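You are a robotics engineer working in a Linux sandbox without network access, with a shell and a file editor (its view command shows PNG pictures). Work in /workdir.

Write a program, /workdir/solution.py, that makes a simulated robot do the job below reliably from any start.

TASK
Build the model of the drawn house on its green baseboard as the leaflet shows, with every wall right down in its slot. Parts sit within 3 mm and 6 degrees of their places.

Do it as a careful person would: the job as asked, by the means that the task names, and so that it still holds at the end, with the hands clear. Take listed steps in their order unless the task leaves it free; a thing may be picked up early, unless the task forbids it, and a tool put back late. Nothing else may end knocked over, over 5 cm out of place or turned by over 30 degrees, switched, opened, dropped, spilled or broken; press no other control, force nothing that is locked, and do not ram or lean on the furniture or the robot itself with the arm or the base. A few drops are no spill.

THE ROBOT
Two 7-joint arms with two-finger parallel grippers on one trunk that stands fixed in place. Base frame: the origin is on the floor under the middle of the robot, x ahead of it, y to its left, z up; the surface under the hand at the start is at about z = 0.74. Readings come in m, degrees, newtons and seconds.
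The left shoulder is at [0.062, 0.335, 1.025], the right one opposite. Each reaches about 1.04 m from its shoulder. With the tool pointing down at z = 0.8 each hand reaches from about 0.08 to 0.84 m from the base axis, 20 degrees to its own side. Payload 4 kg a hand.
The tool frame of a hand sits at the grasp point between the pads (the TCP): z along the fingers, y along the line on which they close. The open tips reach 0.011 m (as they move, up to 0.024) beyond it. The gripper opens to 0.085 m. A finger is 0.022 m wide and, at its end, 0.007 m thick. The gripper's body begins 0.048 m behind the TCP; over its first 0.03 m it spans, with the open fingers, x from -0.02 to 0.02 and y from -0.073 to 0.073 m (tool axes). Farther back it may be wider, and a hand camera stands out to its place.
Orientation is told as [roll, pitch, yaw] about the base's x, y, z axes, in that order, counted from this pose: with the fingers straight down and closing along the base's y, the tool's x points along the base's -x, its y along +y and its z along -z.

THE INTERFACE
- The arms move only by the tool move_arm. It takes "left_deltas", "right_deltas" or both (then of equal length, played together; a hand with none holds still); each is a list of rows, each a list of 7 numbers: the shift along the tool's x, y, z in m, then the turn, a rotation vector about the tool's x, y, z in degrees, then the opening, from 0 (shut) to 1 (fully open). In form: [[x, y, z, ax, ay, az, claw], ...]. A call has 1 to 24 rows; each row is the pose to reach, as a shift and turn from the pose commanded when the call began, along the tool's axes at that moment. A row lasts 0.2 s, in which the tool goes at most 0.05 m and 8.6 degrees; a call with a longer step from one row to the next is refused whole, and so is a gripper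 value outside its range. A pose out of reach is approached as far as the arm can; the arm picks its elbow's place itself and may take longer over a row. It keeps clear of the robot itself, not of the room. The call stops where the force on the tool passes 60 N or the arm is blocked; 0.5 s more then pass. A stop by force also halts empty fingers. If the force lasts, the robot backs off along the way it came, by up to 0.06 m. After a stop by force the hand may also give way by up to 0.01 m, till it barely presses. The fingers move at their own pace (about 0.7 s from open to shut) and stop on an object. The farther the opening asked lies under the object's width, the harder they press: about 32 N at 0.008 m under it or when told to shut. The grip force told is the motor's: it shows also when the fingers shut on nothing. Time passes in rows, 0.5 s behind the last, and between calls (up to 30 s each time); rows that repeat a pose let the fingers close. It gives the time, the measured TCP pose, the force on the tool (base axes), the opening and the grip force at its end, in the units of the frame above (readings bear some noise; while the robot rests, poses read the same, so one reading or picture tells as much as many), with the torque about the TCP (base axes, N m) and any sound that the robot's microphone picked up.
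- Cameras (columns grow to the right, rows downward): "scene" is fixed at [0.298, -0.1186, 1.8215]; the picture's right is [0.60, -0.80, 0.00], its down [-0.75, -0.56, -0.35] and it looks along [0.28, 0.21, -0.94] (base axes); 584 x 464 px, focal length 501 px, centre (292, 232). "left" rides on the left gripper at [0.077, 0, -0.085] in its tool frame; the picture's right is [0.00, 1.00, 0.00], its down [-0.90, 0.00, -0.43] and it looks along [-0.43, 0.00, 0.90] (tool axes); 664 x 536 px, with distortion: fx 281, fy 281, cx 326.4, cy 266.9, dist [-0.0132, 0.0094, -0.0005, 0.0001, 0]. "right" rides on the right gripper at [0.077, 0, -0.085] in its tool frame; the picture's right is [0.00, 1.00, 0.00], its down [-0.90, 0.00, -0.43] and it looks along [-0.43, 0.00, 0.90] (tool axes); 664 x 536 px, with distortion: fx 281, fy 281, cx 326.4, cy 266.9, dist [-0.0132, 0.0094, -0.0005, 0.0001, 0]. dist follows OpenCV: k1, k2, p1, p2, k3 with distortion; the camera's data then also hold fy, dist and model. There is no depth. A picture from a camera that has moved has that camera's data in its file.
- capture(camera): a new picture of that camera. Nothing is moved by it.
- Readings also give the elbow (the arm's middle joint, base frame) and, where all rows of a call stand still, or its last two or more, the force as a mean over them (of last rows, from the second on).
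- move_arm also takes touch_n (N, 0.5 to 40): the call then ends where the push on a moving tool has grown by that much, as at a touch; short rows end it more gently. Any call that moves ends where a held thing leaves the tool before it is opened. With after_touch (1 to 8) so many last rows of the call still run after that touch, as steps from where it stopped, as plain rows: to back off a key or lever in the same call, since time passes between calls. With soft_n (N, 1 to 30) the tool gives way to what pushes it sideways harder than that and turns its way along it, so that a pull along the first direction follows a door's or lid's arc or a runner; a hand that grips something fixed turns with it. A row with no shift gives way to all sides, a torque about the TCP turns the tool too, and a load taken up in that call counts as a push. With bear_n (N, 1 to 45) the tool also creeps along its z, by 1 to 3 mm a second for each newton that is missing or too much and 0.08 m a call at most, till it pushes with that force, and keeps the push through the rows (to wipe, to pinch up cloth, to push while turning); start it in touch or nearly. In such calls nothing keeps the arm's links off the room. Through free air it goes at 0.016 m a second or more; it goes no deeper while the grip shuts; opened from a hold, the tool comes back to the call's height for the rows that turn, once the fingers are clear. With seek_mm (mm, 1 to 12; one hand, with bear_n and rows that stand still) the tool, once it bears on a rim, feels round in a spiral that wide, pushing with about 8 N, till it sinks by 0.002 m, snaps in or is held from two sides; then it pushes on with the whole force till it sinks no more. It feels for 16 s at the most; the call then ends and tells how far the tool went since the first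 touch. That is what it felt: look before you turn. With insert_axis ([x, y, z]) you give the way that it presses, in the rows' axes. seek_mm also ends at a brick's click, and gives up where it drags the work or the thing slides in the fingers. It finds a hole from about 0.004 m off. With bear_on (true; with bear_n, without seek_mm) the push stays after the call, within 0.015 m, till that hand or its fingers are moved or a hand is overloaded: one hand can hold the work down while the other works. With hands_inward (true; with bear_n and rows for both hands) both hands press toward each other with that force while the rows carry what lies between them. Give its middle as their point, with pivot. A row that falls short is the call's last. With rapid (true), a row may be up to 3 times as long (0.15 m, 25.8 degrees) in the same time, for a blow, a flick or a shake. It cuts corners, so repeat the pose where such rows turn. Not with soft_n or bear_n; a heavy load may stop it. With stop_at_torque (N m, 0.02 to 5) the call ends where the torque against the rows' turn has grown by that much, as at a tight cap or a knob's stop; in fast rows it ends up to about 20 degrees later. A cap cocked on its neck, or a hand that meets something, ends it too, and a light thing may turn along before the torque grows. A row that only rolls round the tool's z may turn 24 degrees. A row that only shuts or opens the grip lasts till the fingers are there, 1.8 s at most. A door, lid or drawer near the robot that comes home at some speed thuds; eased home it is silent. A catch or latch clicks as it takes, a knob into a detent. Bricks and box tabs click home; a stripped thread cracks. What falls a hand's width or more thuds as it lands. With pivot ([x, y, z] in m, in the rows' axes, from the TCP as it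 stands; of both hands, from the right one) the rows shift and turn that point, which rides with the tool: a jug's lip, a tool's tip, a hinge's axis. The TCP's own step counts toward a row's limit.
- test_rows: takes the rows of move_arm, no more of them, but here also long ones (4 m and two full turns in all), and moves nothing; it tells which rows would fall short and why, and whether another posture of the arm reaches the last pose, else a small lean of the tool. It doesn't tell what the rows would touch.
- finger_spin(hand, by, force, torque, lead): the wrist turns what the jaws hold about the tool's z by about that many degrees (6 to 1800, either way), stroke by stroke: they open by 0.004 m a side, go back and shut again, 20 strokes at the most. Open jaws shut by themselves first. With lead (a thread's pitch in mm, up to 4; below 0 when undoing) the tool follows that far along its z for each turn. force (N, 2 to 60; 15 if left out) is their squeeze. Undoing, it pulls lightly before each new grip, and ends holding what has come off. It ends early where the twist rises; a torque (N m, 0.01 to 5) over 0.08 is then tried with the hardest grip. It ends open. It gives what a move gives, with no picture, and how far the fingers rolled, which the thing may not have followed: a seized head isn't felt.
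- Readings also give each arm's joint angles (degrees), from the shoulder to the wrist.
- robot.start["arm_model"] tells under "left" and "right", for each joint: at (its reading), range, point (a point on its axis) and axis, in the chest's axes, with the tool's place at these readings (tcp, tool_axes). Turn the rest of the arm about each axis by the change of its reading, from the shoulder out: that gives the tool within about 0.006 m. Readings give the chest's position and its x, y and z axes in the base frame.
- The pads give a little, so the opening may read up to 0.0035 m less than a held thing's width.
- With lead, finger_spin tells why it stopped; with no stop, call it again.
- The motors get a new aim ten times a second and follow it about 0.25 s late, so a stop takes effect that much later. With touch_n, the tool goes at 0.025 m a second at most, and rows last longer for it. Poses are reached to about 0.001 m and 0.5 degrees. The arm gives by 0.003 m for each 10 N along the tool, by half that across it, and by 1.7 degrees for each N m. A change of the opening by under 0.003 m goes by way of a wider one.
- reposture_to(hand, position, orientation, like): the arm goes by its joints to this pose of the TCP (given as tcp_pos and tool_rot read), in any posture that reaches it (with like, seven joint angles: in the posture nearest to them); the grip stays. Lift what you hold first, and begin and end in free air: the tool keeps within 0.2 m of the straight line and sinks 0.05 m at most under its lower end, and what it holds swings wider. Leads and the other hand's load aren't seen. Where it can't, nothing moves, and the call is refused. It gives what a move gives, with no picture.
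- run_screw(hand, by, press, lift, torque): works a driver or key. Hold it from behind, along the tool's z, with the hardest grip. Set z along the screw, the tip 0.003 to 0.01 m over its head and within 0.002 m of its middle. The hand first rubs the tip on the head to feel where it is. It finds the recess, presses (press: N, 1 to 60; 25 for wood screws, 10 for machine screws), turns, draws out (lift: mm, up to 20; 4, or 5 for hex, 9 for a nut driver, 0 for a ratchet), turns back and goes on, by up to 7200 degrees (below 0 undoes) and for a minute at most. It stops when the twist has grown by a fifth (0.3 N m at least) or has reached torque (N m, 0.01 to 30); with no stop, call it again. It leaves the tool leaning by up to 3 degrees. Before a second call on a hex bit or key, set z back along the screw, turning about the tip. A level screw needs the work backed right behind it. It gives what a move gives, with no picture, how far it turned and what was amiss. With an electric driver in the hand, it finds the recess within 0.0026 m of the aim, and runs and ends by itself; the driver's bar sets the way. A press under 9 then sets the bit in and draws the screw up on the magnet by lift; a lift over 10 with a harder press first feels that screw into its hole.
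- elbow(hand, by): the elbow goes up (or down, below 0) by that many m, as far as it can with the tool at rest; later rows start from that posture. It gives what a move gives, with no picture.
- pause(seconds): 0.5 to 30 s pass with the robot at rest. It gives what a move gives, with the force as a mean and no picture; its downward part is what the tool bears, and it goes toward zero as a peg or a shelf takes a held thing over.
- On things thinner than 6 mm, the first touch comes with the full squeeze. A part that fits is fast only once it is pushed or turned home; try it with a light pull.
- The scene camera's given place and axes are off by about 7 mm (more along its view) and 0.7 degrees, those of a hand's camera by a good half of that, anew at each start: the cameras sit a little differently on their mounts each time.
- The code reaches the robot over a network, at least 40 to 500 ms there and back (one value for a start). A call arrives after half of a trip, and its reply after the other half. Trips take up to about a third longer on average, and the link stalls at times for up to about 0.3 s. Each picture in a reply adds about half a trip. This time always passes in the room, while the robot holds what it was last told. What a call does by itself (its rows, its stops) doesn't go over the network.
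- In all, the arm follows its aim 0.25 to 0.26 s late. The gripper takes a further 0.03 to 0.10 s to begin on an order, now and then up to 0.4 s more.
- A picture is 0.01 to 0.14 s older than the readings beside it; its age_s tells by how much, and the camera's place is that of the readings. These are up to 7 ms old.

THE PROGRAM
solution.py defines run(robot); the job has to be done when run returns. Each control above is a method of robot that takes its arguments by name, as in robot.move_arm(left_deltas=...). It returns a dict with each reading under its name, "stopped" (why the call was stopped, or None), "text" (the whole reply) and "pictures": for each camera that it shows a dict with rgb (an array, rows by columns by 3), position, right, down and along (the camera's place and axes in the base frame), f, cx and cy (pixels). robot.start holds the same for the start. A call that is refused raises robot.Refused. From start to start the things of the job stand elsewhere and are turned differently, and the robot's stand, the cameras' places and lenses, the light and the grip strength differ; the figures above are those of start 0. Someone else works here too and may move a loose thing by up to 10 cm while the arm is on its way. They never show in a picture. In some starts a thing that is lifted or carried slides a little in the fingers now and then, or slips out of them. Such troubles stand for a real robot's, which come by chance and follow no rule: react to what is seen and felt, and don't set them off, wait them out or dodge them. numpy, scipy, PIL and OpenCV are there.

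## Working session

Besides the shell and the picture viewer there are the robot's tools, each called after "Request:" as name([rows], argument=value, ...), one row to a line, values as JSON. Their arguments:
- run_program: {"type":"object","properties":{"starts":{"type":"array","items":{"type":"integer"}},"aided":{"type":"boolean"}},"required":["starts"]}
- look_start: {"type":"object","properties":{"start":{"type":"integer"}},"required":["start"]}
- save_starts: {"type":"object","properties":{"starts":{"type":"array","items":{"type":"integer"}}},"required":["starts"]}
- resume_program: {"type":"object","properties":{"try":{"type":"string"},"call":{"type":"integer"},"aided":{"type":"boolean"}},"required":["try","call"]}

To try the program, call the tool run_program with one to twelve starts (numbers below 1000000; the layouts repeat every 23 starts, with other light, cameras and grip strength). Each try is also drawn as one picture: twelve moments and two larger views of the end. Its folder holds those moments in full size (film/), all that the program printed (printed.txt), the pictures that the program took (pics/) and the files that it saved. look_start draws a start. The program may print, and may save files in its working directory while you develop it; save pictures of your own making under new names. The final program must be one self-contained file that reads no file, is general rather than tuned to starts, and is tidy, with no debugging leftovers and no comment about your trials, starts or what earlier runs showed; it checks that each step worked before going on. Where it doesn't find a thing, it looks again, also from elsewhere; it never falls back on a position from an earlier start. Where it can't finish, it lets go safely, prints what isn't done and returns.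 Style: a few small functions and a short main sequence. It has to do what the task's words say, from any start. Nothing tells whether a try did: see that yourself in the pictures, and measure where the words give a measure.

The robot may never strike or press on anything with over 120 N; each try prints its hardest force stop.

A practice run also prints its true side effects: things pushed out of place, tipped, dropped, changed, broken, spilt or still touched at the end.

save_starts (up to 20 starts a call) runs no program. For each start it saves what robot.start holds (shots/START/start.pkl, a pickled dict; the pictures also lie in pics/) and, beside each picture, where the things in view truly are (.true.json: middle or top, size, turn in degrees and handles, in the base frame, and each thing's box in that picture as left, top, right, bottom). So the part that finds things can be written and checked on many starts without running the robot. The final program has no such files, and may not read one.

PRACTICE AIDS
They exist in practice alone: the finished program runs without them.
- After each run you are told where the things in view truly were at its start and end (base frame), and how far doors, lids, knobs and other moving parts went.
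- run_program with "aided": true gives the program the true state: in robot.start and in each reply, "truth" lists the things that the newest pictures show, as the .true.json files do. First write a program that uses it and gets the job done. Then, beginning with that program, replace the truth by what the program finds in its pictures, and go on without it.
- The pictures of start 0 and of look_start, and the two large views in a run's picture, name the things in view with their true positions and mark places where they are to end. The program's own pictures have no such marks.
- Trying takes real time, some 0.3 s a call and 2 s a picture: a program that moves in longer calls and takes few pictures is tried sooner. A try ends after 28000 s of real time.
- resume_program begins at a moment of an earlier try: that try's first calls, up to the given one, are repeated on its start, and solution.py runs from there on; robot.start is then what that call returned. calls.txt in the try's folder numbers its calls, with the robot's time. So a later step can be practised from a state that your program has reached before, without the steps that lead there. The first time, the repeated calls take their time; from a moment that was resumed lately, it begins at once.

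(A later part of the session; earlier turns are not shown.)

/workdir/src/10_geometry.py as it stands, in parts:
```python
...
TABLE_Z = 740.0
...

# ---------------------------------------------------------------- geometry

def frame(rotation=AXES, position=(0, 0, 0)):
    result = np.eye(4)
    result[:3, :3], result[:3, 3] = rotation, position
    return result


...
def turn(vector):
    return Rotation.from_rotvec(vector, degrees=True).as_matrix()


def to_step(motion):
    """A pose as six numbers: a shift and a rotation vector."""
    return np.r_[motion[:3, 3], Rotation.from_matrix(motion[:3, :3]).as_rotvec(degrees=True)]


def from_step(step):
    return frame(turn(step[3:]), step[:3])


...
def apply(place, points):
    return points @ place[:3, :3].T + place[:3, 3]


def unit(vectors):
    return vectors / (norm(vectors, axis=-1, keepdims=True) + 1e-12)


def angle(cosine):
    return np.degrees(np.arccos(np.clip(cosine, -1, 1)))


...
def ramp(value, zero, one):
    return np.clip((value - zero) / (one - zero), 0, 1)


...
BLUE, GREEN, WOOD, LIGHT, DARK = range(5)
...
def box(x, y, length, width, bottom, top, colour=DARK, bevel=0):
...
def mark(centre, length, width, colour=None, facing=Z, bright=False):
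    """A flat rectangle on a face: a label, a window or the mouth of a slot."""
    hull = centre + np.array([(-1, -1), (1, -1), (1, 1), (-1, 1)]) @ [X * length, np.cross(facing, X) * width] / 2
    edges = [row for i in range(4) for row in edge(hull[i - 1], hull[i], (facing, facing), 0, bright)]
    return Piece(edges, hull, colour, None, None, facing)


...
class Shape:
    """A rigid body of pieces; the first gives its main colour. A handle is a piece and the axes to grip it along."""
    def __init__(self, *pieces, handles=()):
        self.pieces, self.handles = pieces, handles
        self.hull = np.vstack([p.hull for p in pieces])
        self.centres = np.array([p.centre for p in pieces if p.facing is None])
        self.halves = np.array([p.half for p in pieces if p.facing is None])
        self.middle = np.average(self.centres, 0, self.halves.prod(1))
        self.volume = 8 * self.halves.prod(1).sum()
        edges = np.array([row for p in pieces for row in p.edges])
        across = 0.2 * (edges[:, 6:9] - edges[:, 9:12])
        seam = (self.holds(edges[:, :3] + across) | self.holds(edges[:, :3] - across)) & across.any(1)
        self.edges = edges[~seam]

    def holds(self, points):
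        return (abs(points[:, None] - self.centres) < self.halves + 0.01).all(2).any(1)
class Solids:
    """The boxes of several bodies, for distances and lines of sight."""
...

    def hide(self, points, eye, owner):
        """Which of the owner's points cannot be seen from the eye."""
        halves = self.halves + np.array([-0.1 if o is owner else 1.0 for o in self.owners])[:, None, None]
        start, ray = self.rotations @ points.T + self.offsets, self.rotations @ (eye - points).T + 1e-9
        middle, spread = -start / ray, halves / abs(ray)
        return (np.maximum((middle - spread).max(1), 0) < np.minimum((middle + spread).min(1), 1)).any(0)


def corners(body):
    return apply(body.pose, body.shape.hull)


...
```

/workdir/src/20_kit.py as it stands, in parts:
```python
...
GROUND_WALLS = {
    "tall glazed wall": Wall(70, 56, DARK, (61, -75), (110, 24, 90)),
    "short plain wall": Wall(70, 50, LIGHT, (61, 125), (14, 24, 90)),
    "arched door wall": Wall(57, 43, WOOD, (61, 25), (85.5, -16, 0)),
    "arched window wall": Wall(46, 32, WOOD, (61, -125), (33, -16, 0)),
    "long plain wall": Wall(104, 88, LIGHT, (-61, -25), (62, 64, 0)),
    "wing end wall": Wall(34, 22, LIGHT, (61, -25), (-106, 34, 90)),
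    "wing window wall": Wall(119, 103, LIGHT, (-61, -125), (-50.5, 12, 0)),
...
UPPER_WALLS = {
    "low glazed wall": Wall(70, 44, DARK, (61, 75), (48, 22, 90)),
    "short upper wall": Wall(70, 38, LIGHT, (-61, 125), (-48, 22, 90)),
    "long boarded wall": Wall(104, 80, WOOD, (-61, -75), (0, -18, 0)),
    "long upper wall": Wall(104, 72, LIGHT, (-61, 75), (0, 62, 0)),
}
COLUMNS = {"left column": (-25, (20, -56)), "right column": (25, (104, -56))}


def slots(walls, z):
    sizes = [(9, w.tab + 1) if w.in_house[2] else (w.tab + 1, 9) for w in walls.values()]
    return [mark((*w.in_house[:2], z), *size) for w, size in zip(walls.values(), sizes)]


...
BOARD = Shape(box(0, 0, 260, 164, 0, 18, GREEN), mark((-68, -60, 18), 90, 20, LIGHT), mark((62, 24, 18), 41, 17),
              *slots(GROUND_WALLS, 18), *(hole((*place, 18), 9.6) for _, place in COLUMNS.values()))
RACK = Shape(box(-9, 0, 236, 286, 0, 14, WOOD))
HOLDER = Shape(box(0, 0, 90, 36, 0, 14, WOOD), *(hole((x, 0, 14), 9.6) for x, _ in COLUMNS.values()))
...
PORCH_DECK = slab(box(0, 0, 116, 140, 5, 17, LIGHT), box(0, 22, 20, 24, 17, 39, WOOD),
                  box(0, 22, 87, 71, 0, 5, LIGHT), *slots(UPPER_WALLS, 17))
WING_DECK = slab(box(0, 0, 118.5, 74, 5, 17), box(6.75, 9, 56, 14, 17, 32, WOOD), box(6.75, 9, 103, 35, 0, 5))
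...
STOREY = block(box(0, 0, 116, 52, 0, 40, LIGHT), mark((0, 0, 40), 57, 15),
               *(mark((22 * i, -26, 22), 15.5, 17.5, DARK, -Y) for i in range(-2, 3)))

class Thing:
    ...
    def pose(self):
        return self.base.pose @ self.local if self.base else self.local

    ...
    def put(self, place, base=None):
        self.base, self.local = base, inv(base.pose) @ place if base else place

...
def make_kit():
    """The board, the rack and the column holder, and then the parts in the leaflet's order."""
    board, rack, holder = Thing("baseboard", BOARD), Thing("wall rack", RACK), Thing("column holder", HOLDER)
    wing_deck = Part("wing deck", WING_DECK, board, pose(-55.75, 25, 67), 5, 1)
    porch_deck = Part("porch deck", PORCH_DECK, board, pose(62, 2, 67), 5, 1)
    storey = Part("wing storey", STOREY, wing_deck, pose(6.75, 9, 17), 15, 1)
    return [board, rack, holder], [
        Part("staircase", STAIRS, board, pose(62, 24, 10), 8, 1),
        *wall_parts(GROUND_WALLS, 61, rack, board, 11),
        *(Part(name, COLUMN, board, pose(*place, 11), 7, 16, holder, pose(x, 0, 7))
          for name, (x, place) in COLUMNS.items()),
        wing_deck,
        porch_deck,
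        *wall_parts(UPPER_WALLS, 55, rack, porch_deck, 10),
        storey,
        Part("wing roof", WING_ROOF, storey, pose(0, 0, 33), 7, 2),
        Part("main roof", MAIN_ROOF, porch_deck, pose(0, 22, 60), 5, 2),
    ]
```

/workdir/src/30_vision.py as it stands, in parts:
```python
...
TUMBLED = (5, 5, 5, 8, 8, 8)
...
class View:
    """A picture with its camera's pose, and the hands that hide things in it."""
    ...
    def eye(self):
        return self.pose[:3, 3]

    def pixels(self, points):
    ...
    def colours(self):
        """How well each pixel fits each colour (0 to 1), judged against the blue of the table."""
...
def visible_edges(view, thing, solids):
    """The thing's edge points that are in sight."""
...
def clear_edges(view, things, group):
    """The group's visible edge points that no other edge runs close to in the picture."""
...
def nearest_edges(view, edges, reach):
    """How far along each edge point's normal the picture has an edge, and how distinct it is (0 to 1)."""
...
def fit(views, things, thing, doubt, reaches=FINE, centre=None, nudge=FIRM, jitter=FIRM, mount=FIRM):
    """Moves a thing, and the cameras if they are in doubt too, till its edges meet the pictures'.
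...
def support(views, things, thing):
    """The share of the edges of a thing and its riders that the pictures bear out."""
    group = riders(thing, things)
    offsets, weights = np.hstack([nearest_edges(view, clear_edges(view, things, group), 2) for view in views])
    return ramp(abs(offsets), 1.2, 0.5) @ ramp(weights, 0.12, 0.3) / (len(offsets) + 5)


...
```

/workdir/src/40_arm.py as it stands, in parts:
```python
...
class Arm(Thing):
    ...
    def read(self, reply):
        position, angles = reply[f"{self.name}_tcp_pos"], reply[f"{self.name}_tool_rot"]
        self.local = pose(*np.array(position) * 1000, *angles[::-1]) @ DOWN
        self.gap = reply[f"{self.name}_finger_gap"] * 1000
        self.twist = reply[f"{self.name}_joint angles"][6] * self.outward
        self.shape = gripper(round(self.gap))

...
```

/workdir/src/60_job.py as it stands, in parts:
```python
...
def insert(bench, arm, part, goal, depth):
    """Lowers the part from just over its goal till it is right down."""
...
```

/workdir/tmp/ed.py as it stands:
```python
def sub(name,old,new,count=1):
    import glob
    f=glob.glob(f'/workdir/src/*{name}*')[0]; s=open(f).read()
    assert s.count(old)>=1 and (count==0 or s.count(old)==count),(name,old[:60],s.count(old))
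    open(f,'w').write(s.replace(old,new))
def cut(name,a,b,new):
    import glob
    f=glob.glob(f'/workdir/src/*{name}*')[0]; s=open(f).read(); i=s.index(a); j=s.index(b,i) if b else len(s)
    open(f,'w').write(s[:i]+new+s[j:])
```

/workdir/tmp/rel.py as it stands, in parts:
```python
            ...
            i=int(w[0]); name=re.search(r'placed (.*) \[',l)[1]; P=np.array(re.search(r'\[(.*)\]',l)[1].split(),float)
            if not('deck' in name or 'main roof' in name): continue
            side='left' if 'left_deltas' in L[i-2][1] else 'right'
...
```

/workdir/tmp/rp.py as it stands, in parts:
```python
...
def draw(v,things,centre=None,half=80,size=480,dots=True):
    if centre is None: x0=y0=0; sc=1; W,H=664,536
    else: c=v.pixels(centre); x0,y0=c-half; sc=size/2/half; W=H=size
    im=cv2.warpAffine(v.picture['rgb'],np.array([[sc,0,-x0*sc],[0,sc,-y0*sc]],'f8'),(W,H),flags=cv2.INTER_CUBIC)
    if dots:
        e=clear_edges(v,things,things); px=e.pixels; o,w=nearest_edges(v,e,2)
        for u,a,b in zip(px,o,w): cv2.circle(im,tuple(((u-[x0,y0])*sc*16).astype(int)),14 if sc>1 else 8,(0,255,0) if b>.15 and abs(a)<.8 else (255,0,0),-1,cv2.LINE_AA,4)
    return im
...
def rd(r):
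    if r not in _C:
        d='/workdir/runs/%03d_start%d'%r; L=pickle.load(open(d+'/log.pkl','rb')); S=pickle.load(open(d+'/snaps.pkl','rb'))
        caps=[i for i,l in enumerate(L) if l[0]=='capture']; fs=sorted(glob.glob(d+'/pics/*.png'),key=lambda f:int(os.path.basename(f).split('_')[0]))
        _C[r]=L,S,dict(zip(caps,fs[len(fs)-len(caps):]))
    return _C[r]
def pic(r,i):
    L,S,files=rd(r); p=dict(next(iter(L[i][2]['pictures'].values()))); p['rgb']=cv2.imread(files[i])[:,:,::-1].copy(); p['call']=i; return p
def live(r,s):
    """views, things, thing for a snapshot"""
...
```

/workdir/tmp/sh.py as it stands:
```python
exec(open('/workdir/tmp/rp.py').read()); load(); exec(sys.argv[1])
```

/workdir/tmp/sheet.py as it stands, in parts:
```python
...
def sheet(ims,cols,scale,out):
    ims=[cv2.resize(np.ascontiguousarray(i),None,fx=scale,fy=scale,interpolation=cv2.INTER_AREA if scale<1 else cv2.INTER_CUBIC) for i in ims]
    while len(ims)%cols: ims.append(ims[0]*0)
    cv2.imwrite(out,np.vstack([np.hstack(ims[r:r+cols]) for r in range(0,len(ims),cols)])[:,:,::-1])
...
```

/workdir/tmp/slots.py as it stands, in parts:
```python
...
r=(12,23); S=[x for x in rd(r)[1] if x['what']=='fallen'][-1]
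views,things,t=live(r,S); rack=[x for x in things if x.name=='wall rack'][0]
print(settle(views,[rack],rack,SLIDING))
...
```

View /workdir/tmp/a.png

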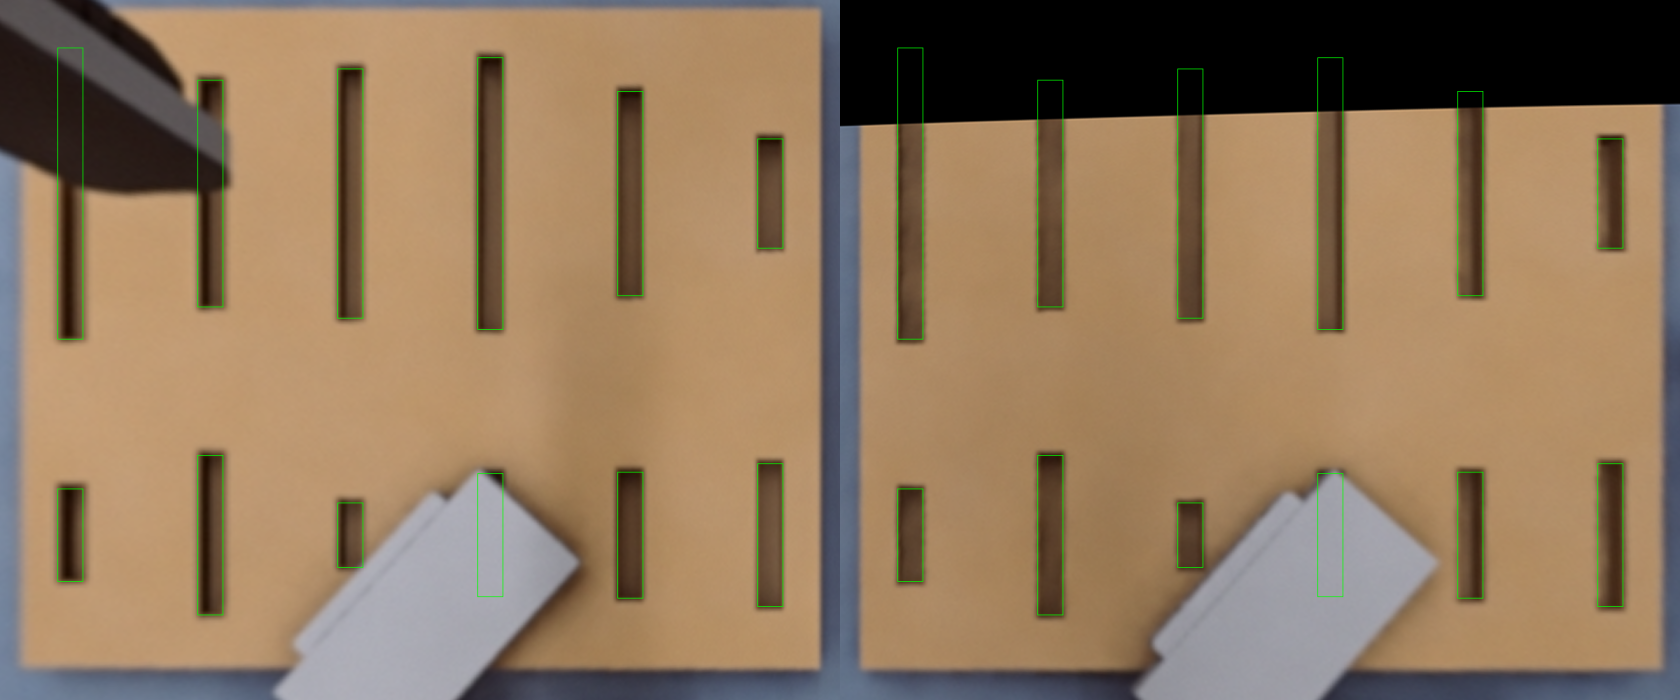

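```bash
cd /workdir && cp -r src tmp/src_012 && cat > tmp/e1.py <<'E'
import sys; sys.path.insert(0,'tmp')
from ed import *
sub('kit','''def slots(walls, z):
    sizes = [(9, w.tab + 1) if w.in_house[2] else (w.tab + 1, 9) for w in walls.values()]
    return [mark((*w.in_house[:2], z), *size) for w, size in zip(walls.values(), sizes)]
''','''def slot(wall, z, x, y, yaw=0):
    return mark((x, y, z), 9, wall.tab + 1) if yaw else mark((x, y, z), wall.tab + 1, 9)
''')
sub('kit','''*slots(GROUND_WALLS, 18), *(hole''','''*(slot(wall, 18, *wall.in_house) for wall in GROUND_WALLS.values()),
              *(hole''')
sub('kit','''RACK = Shape(box(-9, 0, 236, 286, 0, 14, WOOD))''','''RACK = Shape(box(-9, 0, 236, 286, 0, 14, WOOD),
             *(slot(wall, 14, *wall.in_rack) for wall in (GROUND_WALLS | UPPER_WALLS).values()))''')
sub('kit','''*slots(UPPER_WALLS, 17))''','''*(slot(wall, 17, *wall.in_house) for wall in UPPER_WALLS.values()))''')
cut('geometry','    def hide(self','def corners','''    def entry(self, starts, ends, margin=0):
        """How far from each start to its end (0 to 1) the first box is met; 1 where none is."""
        start, ray = self.rotations @ starts.T + self.offsets, self.rotations @ (ends - starts).T + 1e-9
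        middle, spread = -start / ray, (self.halves + margin) / abs(ray)
        enters, leaves = np.clip((middle - spread).max(1), 0, 1), (middle + spread).min(1)
        return np.where(enters < leaves, enters, 1).min(0)

    def hide(self, points, eye, owner):
        """Which of the owner's points cannot be seen from the eye."""
        return self.entry(points, eye, np.array([-0.1 if o is owner else 1.0 for o in self.owners])[:, None, None]) < 1

    def heights(self, grid, eye):
        """How high over a grid on the table the lines of sight from the eye end."""
        rows = [self.entry(np.broadcast_to(eye, row.shape), row) for row in grid]
        return (1 - np.array(rows)) * (eye[2] - TABLE_Z)


''')
open('src/35_search.py','w').write('''# ---------------------------------------------------------------- finding a part that has fallen

SCOPE, DIRECTIONS = 300, 12
PATCH = np.dstack([*np.mgrid[-SCOPE:SCOPE, -SCOPE:SCOPE], np.zeros((2 * SCOPE, 2 * SCOPE))])
FLIPS = Rotation.create_group("O").as_matrix()


def patch_cells(points, spot):
    """Where points on the table lie on the patch round a spot, as rows and columns."""
    return np.moveaxis(np.int32(np.clip(points[..., :2] - spot[:2] + SCOPE + 0.5, 0, 2 * SCOPE - 1)), -1, 0)


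class Clues:
    """What a view shows round a spot on the table, apart from what the known things explain."""

    def __init__(self, view, spot, shape, known):
        self.eye, self.spot = view.eye, spot
        self.edges = shape.edges[::len(shape.edges) // 40]
        lookup, solids = np.float32(view.pixels(PATCH + spot)), Solids(known + view.hands)
        patch = cv2.remap(view.rgb, lookup, None, cv2.INTER_LINEAR, borderMode=cv2.BORDER_REPLICATE)
        lines = cv2.Canny(np.uint8(patch), 12, 30, L2gradient=True)
        for cell in self.cells(np.vstack([visible_edges(view, thing, solids)[0] for thing in known])).T:
            cv2.circle(lines, cell[::-1], 2, 0, -1)
        slopes = np.angle(((np.gradient(patch, axis=1) - 1j * np.gradient(patch, axis=0)) ** 2).sum(2))
        layers = [lines * (np.cos(slopes - 2 * np.pi * i / DIRECTIONS) > 0.82) for i in range(DIRECTIONS)]
        self.distances = np.array([cv2.distanceTransform(~layer, cv2.DIST_L2, 3) for layer in layers])
        fits = view.colours[[LIGHT, DARK] + [WOOD] * any(piece.colour != LIGHT for piece in shape.pieces)].sum(0)
        self.foreign = 1 - cv2.dilate(cv2.remap(ramp(fits, 0, 1), lookup, None, cv2.INTER_LINEAR), np.ones((11, 11)))
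        self.cover = solids.heights((PATCH + spot)[1::3, 1::3], view.eye) + TABLE_Z
        self.cover[((lookup < 0) | (lookup > view.rgb.shape[1::-1])).any(2)[1::3, 1::3]] = np.inf

    def cells(self, points):
        return patch_cells(self.eye + (points - self.eye) * (TABLE_Z - self.eye[2]) / (points - self.eye)[..., 2:], self.spot)

    def evidence(self, places, tolerance):
        """How strongly the view speaks for each of many poses of the shape."""
        points, along, first, second = (self.edges[:, i:i + 3] @ places[:, :3, :3].swapaxes(1, 2) for i in (0, 3, 6, 9))
        points += places[:, None, :3, 3]
        rays, (row, column) = points - self.eye, self.cells(points)
        tangent = along - rays * along[..., 2:] / rays[..., 2:]
        direction = np.int32(np.arctan2(tangent[..., 1], tangent[..., 0]) / np.pi * DIRECTIONS + DIRECTIONS + 0.5) % DIRECTIONS
        faced = np.minimum((rays * first).sum(2), (rays * second).sum(2)) < 0
        votes = ramp(self.distances[direction, row, column], tolerance, 0) - 0.35 - self.foreign[row, column]
        return (votes * faced * (points[..., 2] + tolerance > self.cover[row // 3, column // 3])).sum(1)


def about_middle(shape, rotations, middles):
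    """A stack of poses with these rotations and the shape's middle at these points."""
    places = np.tile(np.eye(4), (len(rotations), 1, 1))
    places[:, :3, :3], places[:, :3, 3] = rotations, middles - rotations @ shape.middle
    return places


def scatter(shape, spot, known, chance, count=60000):
    """Random poses round the spot, half of them flat on a side, lowered onto what is there."""
    flat = turn(chance.uniform(0, 360, (count, 1)) * Z) @ chance.choice(FLIPS, count)
    rotations = turn(chance.normal(size=(count, 3)) * chance.choice([0, 25], (count, 1))) @ flat
    places = about_middle(shape, rotations, spot + chance.normal(size=(count, 3)) * [50, 50, 0])
    points = shape.edges[::len(shape.edges) // 40, :3] @ rotations.swapaxes(1, 2) + places[:, None, :3, 3]
    ground = Solids(known).heights((PATCH + spot)[1::3, 1::3], spot + 1e5 * Z) + TABLE_Z
    places[:, 2, 3] += (ground[tuple(patch_cells(points, spot) // 3)] - points[..., 2]).max(1)
    return places


def likely_poses(views, known, shape, spot):
    """Lets scattered poses climb towards the evidence in ever finer steps, and gives the best distinct ones."""
    chance, clues = np.random.default_rng(0), [Clues(view, spot, shape, known) for view in views]
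    places = scatter(shape, spot, known, chance)[:, None]
    for kept, tolerance in ((2000, 10), (1000, 8), (500, 6), (300, 5), (200, 4), (100, 3), (100, 3)):
        scores = sum(clue.evidence(np.vstack(places), tolerance) for clue in clues).reshape(len(places), -1)
        best = places[np.arange(len(places)), scores.argmax(1)][np.argsort(-scores.max(1))[:kept]]
        places = best.repeat(20, 0)
        shifts, turns = chance.normal(size=(2, len(places), 3)) * tolerance * np.linspace(0, 0.5, 20)[np.arange(len(places)) % 20, None]
        places = about_middle(shape, turn(1.5 * turns) @ places[:, :3, :3], (places @ [*shape.middle, 1])[:, :3] + shifts).reshape(-1, 20, 4, 4)
    return distinct(best, 10)[:12]


def distinct(places, spacing):
    kept = []
    for place in places:
        if all(norm(to_step(inv(other) @ place)) > spacing for other in kept):
            kept.append(place)
    return kept


''')
E
python tmp/e1.py; cat > tmp/f1.py <<'E'
import time
ims=[]
for s in (23,28,31,43):
    r=(12,s); S=[x for x in rd(r)[1] if x['what']=='fallen'][-1]
    views,things,t=live(r,S); spot=t.middle*[1,1,0]+TABLE_Z*Z; known=[x for x in things if x is not t]
    t0=time.time(); P=likely_poses(views,known,t.shape,spot); t1=time.time()
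    res=[]
    for p in P:
        t.put(p); fit(views,things,t,TUMBLED); res.append((support(views,things,t),t.pose))
    print(s,round(t1-t0,1),round(time.time()-t1,1),np.round([a for a,_ in res],2))
    t.put(max(res,key=lambda a:a[0])[1]); print(t.middle,t.middle-spot,to_step(t.pose)[3:])
    for v in views: ims.append(draw(v,things,t.middle,90,400))
sheet(ims,4,1,'/workdir/tmp/a.png')
E
python tmp/sh.py "exec(open('tmp/f1.py').read())"
```

```text
23 5.7 0.4 [0.82 0.82 0.65 0.86 0.82 0.82 0.68 0.66 0.44 0.69 0.4  0.44]
[666.96 291.98 760.95] [-67.29 -42.33  20.95] [83.6  37.91 35.75]
28 5.3 0.5 [0.92 0.76 0.91 0.76 0.91 0.76 0.45 0.45 0.91 0.54 0.39 0.42]
[672.12 341.65 785.46] [ 9.46 59.39 45.46] [  -0.01    0.03 -122.03]
31 5.7 0.4 [0.76 0.77 0.76 0.76 0.69 0.69 0.46 0.47 0.5  0.45 0.49 0.7 ]
[762.51  -4.12 762.08] [ 31.85 104.62  22.08] [-84.82  27.42 -28.75]
43 4.9 0.4 [0.77 0.77 0.62 0.72 0.6  0.6  0.58 0.64 0.52 0.52 0.62 0.61]
[712.47 -66.43 762.09] [33.65 30.63 22.09] [89.81  0.21  1.12]
```

View /workdir/tmp/a.png

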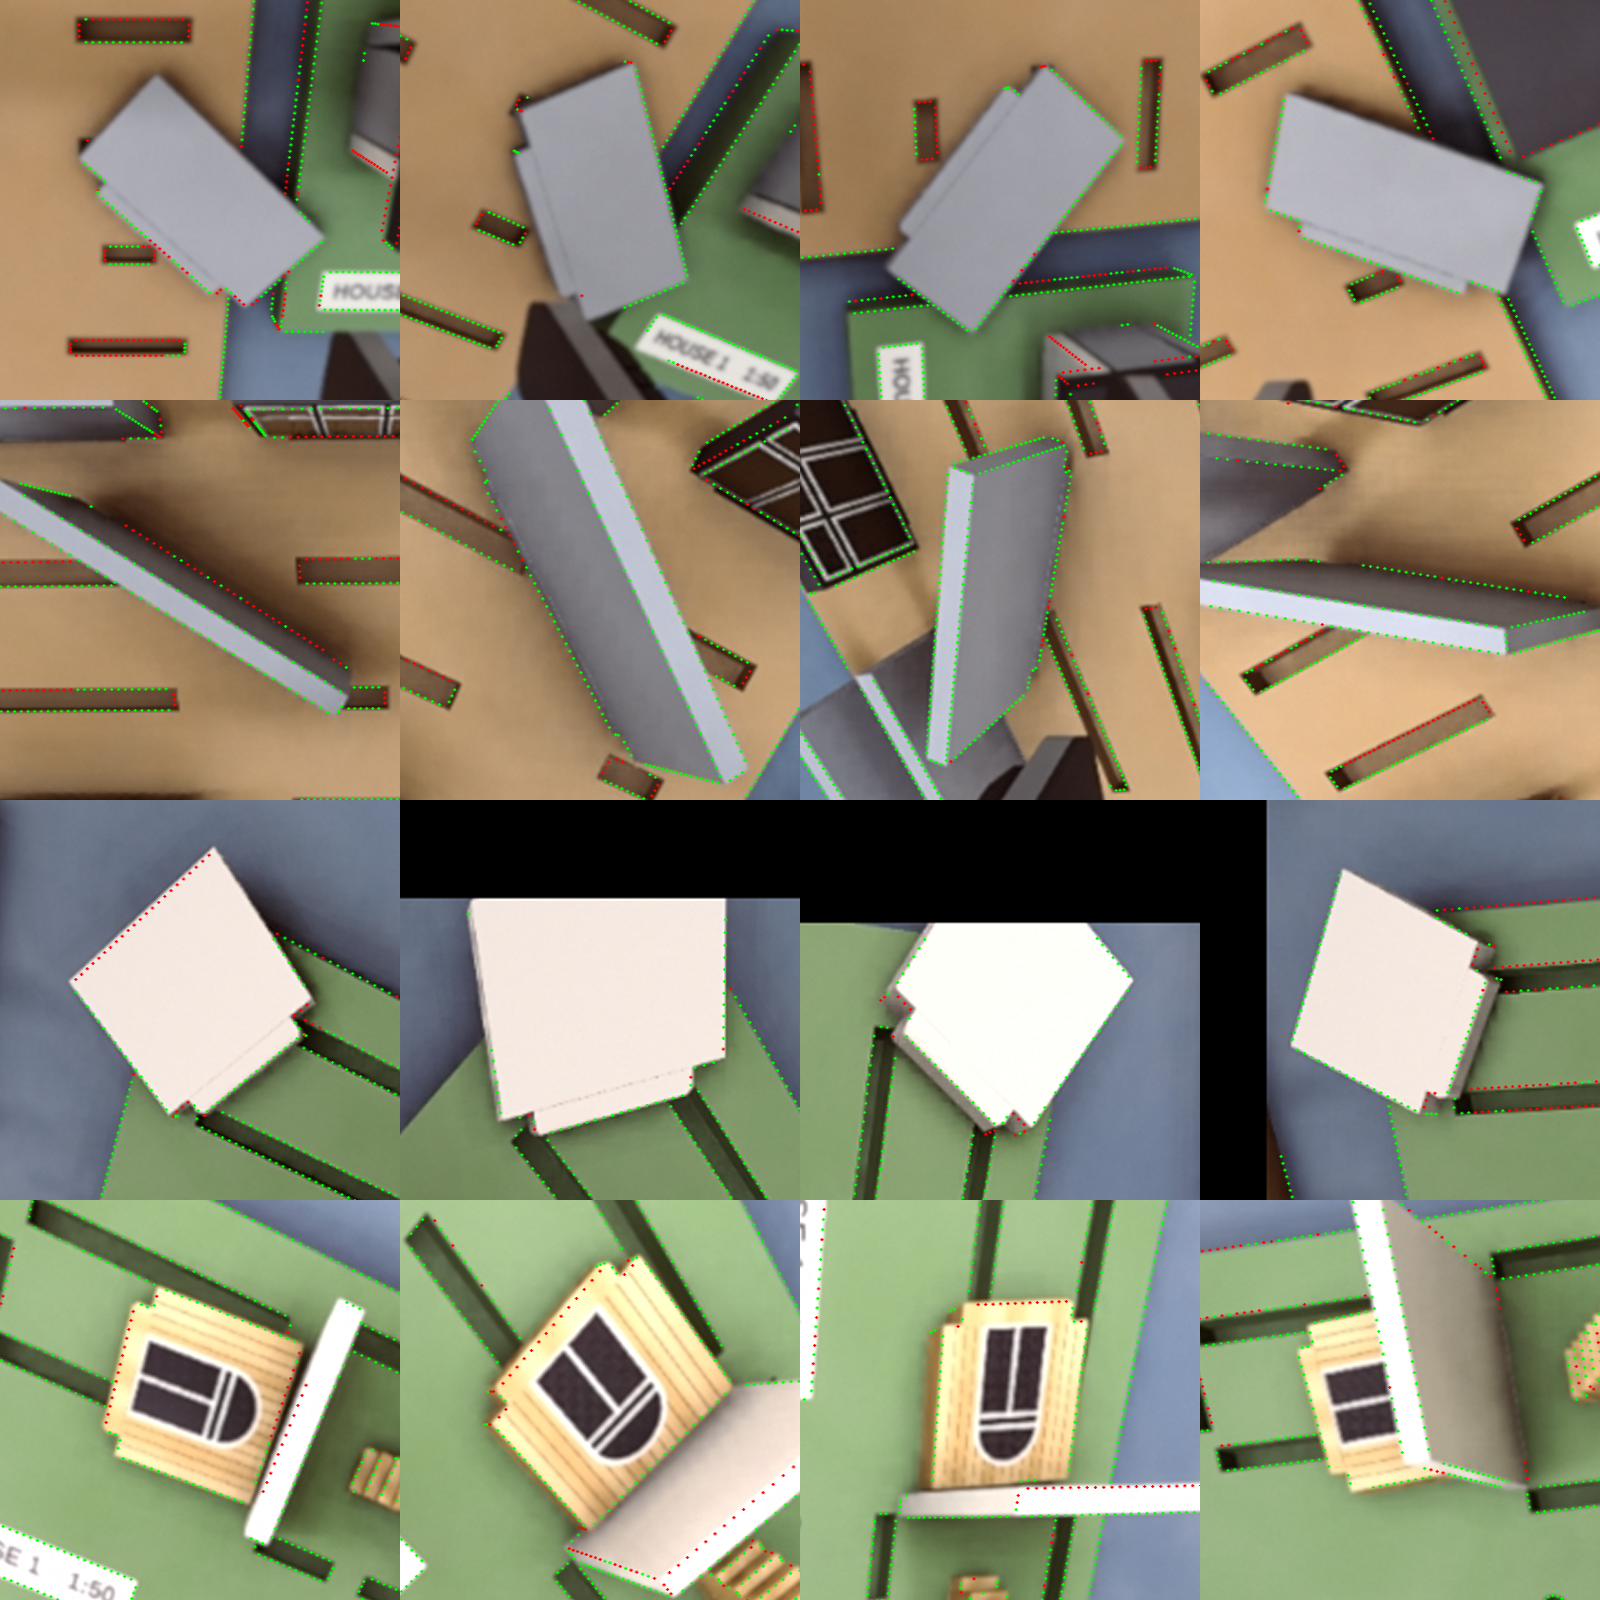

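```bash
cd /workdir && cat > tmp/f2.py <<'E'
import time
for s in (23,28,31,43):
    r=(12,s); S=[x for x in rd(r)[1] if x['what']=='fallen'][-1]
    views,things,t=live(r,S); spot=t.middle*[1,1,0]+TABLE_Z*Z; known=[x for x in things if x is not t]
    def go(t,known):
        P=likely_poses(views,known,t.shape,spot); res=[]; clues=[Clues(v,spot,t.shape,known) for v in views]
        for p in P:
            t.put(p); fit(views,known+[t],t,TUMBLED); res.append((support(views,known+[t],t),sum(c.evidence(t.pose[None],3)[0] for c in clues)/len(clues[0].edges),t.pose))
        return res
    res=go(t,known); best=max(res,key=lambda a:a[0])[2]; t.put(best)
    print(s,' '.join(f'{a:.2f}/{b:.2f}/{p[:3,2]@best[:3,2]:.0f}' for a,b,p in res))
    for name in ('wing end wall','left column','staircase','tall glazed wall','arched window wall','main roof'):
        o=[p for p in make_kit()[1] if p.name==name][0]
        print('   absent',name,' '.join(f'{a:.2f}/{b:.2f}' for a,b,p in sorted(go(o,things),key=lambda a:-a[0])[:4]))
# rack slot size
off=[]
for s in (24,25,26,30,32,35):
    for S in [x for x in rd((12,s))[1] if x['name']=='wall rack'][6:10]:
        views,things,t=live((12,s),S); e=clear_edges(views[0],things,[t]); o,w=nearest_edges(views[0],e,3)
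        loc=apply(inv(t.pose),e.points); C=np.array([(*w_.in_rack,14) for w_ in (GROUND_WALLS|UPPER_WALLS).values()])
        d=loc[:,None]-C; k=(abs(d[...,1])*20+abs(d[...,0])).argmin(1); d=d[np.arange(len(k)),k]; al=e.along@t.pose[:3,:3]
        for ax in (0,1):
            out=np.sign(d[:,ax:ax+1])*t.pose[:3,ax]; g=((views[0].pixels(e.points+out)-e.pixels)*e.normals).sum(1)
            m=(abs(d[:,1])<5)&(abs(d[:,0])<53)&(abs(al[:,ax])<.1)&(w>.3)&(abs(d[:,2])<.1)&(loc[:,0]<100)
            if m.sum()>5: off.append((ax,np.mean([np.median((o/g)[m&(d[:,ax]*sg>0)]) for sg in (1,-1)])))
off=np.array(off); print([np.nanmedian(off[off[:,0]==a,1]) for a in (0,1)])
E
python tmp/sh.py "exec(open('tmp/f2.py').read())" 2>&1 | grep -v Warn
```

```text
23 0.82/1.05/1 0.82/0.99/1 0.65/0.57/-1 0.86/1.09/1 0.82/1.00/1 0.82/0.98/1 0.68/0.51/-1 0.66/0.46/-1 0.44/0.24/-1 0.69/0.50/-1 0.40/0.33/1 0.44/0.27/-1
   absent wing end wall 0.55/0.53 0.53/0.32 0.51/0.27 0.50/0.32
Traceback (most recent call last):
  File "/workdir/tmp/sh.py", line 1, in <module>
    exec(open('/workdir/tmp/rp.py').read()); load(); exec(sys.argv[1])
                                                     ~~~~^^^^^^^^^^^^^
  File "<string>", line 1, in <module>
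  File "<string>", line 14, in <module>
  File "<string>", line 6, in go
  File "<string>", line 624, in likely_poses
  File "<string>", line 575, in __init__
ValueError: slice step cannot be zero
```

```bash
cd /workdir && ls runs/012_start25/film | tail -3; python tmp/sh.py "
ims=[]
for s in (25,26,30,39,24,32):
    r=(12,s); S=[x for x in rd(r)[1] if x['name']=='wing roof' and x['what']=='relocate'][-1]
    views,things,t=live(r,S)
    st=[x for x in things if x.name=='wing storey'][0]
    v=max(views,key=lambda v:-(v.eye-st.middle)@st.pose[:3,1])
    ims.append(draw(v,things,st.middle,130,400,dots=False))
sheet(ims,3,1,'/workdir/tmp/a.png')"
```

```text
09_743s.png
10_877s.png
11_1028s.png
```

View /workdir/tmp/a.png

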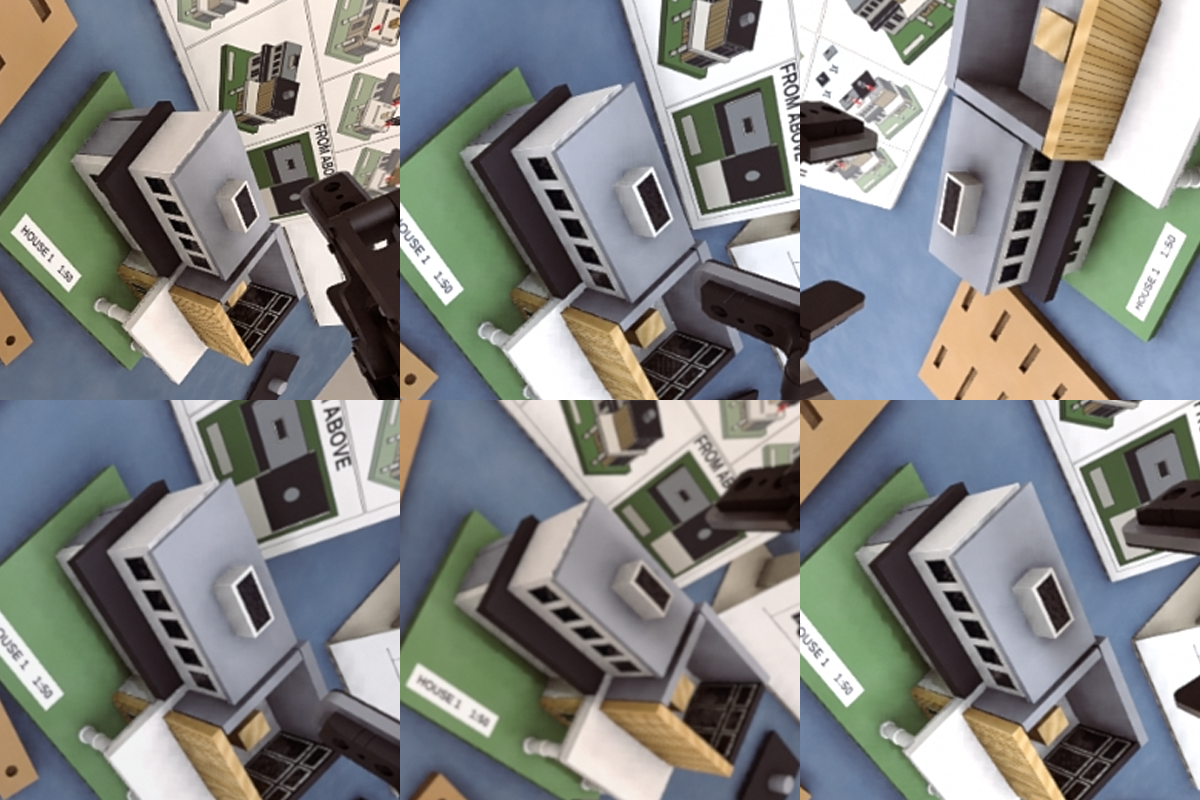

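```bash
cd /workdir && cat > tmp/st.py <<'E'
import re
ims=[]
for s in (25,26,30,39,24,32):
    r=(12,s); L,S,files=rd(r)
    l=[l for l in open(f'runs/012_start{s}/notes.txt') if 'recognise wing storey' in l][-1]; i=int(l.split()[0])
    P=from_step(np.array(re.findall(r'\[([^\]]*)\]',l)[-1].split(),float))
    mounts={m[0]:from_step(np.array(m[1].split(),float)) for m in re.findall(r'calibrate (\w+) \[([^\]]*)\]',open(f'runs/012_start{s}/notes.txt').read())}
    for j in [j for j in files if j<=i][-2:]:
        p=pic(r,j); v=View(p,frame(Rotation.from_matrix(np.c_[p['right'],p['down'],p['along']]).as_matrix(),np.array(p['position'])*1000)@mounts[L[j][1]['camera']],[])
        side=np.sign((v.eye-P[:3,3])@P[:3,1])
        a,b=np.mgrid[0:240,0:560]/4
        g=np.dstack([(b-70)*-side,np.full(a.shape,26*side),50-a])
        ims.append(cv2.remap(p['rgb'],np.float32(v.pixels(apply(P,g))),None,cv2.INTER_CUBIC))
sheet(ims,2,1,'/workdir/tmp/a.png')
E
python tmp/sh.py "exec(open('tmp/st.py').read())"
```

```text
(no output)
```

View /workdir/tmp/a.png

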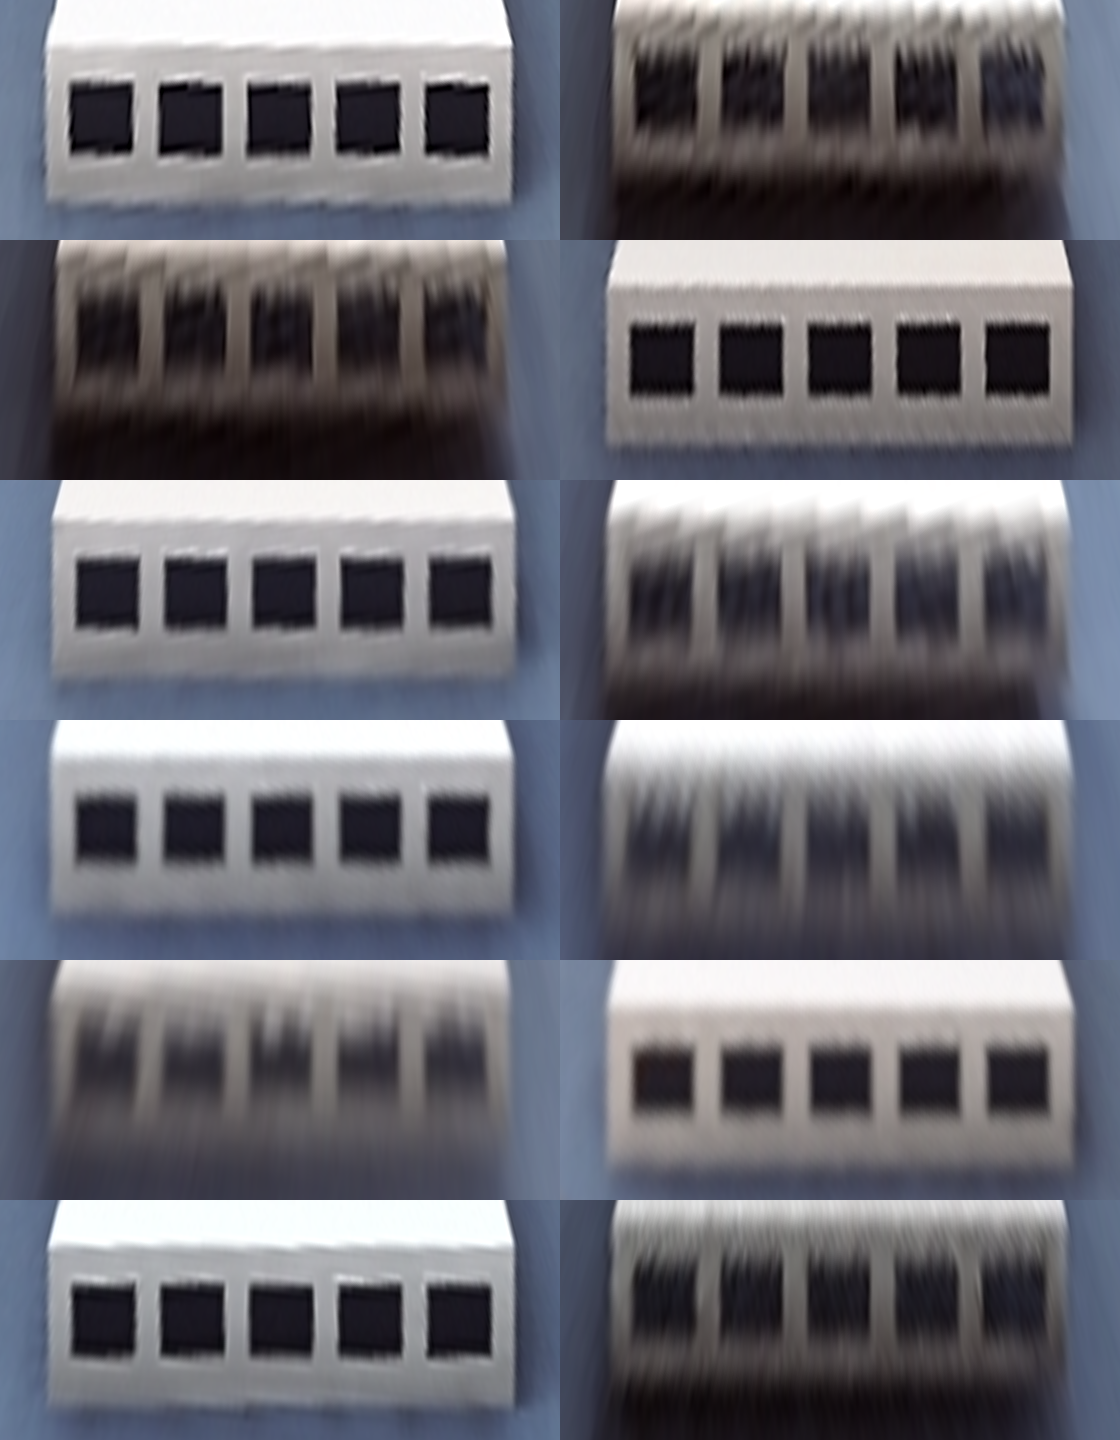

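```bash
cd /workdir && cat > tmp/e2.py <<'E'
import sys; sys.path.insert(0,'tmp')
from ed import *
sub('kit','''*(mark((22 * i, -26, 22), 15.5, 17.5, DARK, -Y) for i in range(-2, 3)))''','''*(mark((22 * i, 26 * side, 22), 15.5, 17.5, DARK, side * Y) for i in range(-2, 3) for side in (-1, 1)))''')
sub('kit','pose(6.75, 9, 17), 15, 1)','pose(6.75, 9, 17), 15, 2)')
sub('geometry','''        self.edges = edges[~seam]
''','''        self.edges = edges[~seam]
        self.few_edges = self.edges[np.linspace(0, len(self.edges) - 1, 48, dtype=int)]
''')
sub('search','shape.edges[::len(shape.edges) // 40]','shape.few_edges')
sub('search','shape.edges[::len(shape.edges) // 40, :3]','shape.few_edges[:, :3]')
sub('search','''        points += places[:, None, :3, 3]
''','''        points += places[:, None, :3, 3]
        if self.edges[:, 12].any():
            points += self.edges[:, 12:13] * unit(np.cross(along, self.eye - points))
''')
E
python tmp/e2.py; python tmp/sh.py "exec(open('tmp/f2.py').read())" 2>&1 | grep -v Warn
```

```text
23 0.82/0.99/1 0.82/1.02/1 0.86/1.06/1 0.86/1.12/1 0.69/0.45/-1 0.82/1.03/1 0.68/0.43/-1 0.82/0.99/1 0.58/0.35/-1 0.50/0.30/-1 0.39/0.34/-1 0.50/0.24/1
   absent wing end wall 0.69/0.57 0.57/0.57 0.57/0.21 0.56/0.20
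   absent left column 0.55/0.37 0.52/0.29 0.49/0.17 0.49/0.44
   absent staircase 0.53/0.14 0.43/0.25 0.42/0.09 0.41/0.09
   absent tall glazed wall 0.52/0.22 0.49/0.15 0.46/0.29 0.41/0.16
   absent arched window wall 0.66/0.32 0.55/0.30 0.50/0.19 0.49/0.28
   absent main roof 0.64/0.31 0.56/0.34 0.55/0.29 0.52/0.18
28 0.76/1.07/-1 0.76/0.95/-1 0.91/1.31/1 0.91/1.34/1 0.92/1.31/1 0.45/0.52/1 0.65/0.81/1 0.57/0.32/1 0.54/0.34/-1 0.76/1.07/-1 0.52/0.16/1 0.76/0.94/-1
   absent wing end wall 0.93/0.28 0.55/0.06 0.54/0.12 0.52/0.23
   absent left column 0.63/0.25 0.58/0.19 0.55/0.30 0.55/0.23
   absent staircase 0.48/0.11 0.41/0.09 0.38/0.16 0.37/0.02
   absent tall glazed wall 0.32/0.13 0.25/-0.06 0.25/-0.10 0.24/-0.08
   absent arched window wall 0.47/0.27 0.44/0.22 0.43/0.19 0.41/0.25
   absent main roof 0.33/-0.04 0.25/-0.02 0.00/0.00 0.00/0.00
31 0.76/0.98/1 0.76/0.91/1 0.69/0.49/-1 0.69/0.57/-1 0.76/0.97/1 0.50/0.74/1 0.49/0.18/0 0.50/0.34/-1 0.41/-0.00/0 0.76/0.92/1 0.49/0.28/0 0.51/-0.02/0
   absent wing end wall 0.66/0.09 0.65/0.12 0.65/0.05 0.60/0.12
   absent left column 0.62/0.25 0.55/0.13 0.47/0.13 0.45/0.19
   absent staircase 0.69/0.04 0.66/0.05 0.57/0.10 0.38/-0.00
   absent tall glazed wall 0.77/0.02 0.76/0.02 0.67/-0.00 0.62/0.00
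   absent arched window wall 0.74/0.07 0.57/0.11 0.54/0.07 0.43/0.13
   absent main roof 0.70/0.08 0.67/0.13 0.67/0.07 0.65/0.08
43 0.77/0.71/1 0.55/0.51/1 0.50/0.43/1 0.52/0.40/-1 0.70/0.56/-1 0.66/0.49/-1 0.54/0.39/0 0.72/0.65/1 0.51/0.39/0 0.54/0.39/-0 0.52/0.25/0 0.60/-0.06/0
   absent wing end wall 0.64/0.03 0.63/0.01 0.59/-0.06 0.58/0.08
   absent left column 0.54/0.24 0.46/-0.15 0.44/0.03 0.40/-0.16
   absent staircase 0.56/0.13 0.56/0.04 0.56/-0.01 0.50/0.07
   absent tall glazed wall 0.76/0.04 0.74/0.04 0.71/0.06 0.68/0.09
   absent arched window wall 0.61/0.04 0.60/0.07 0.58/0.33 0.58/0.05
   absent main roof 0.84/0.04 0.78/0.03 0.75/0.06 0.75/0.05
[np.float64(1.4473882131415587), np.float64(0.49724567888865906)]
```

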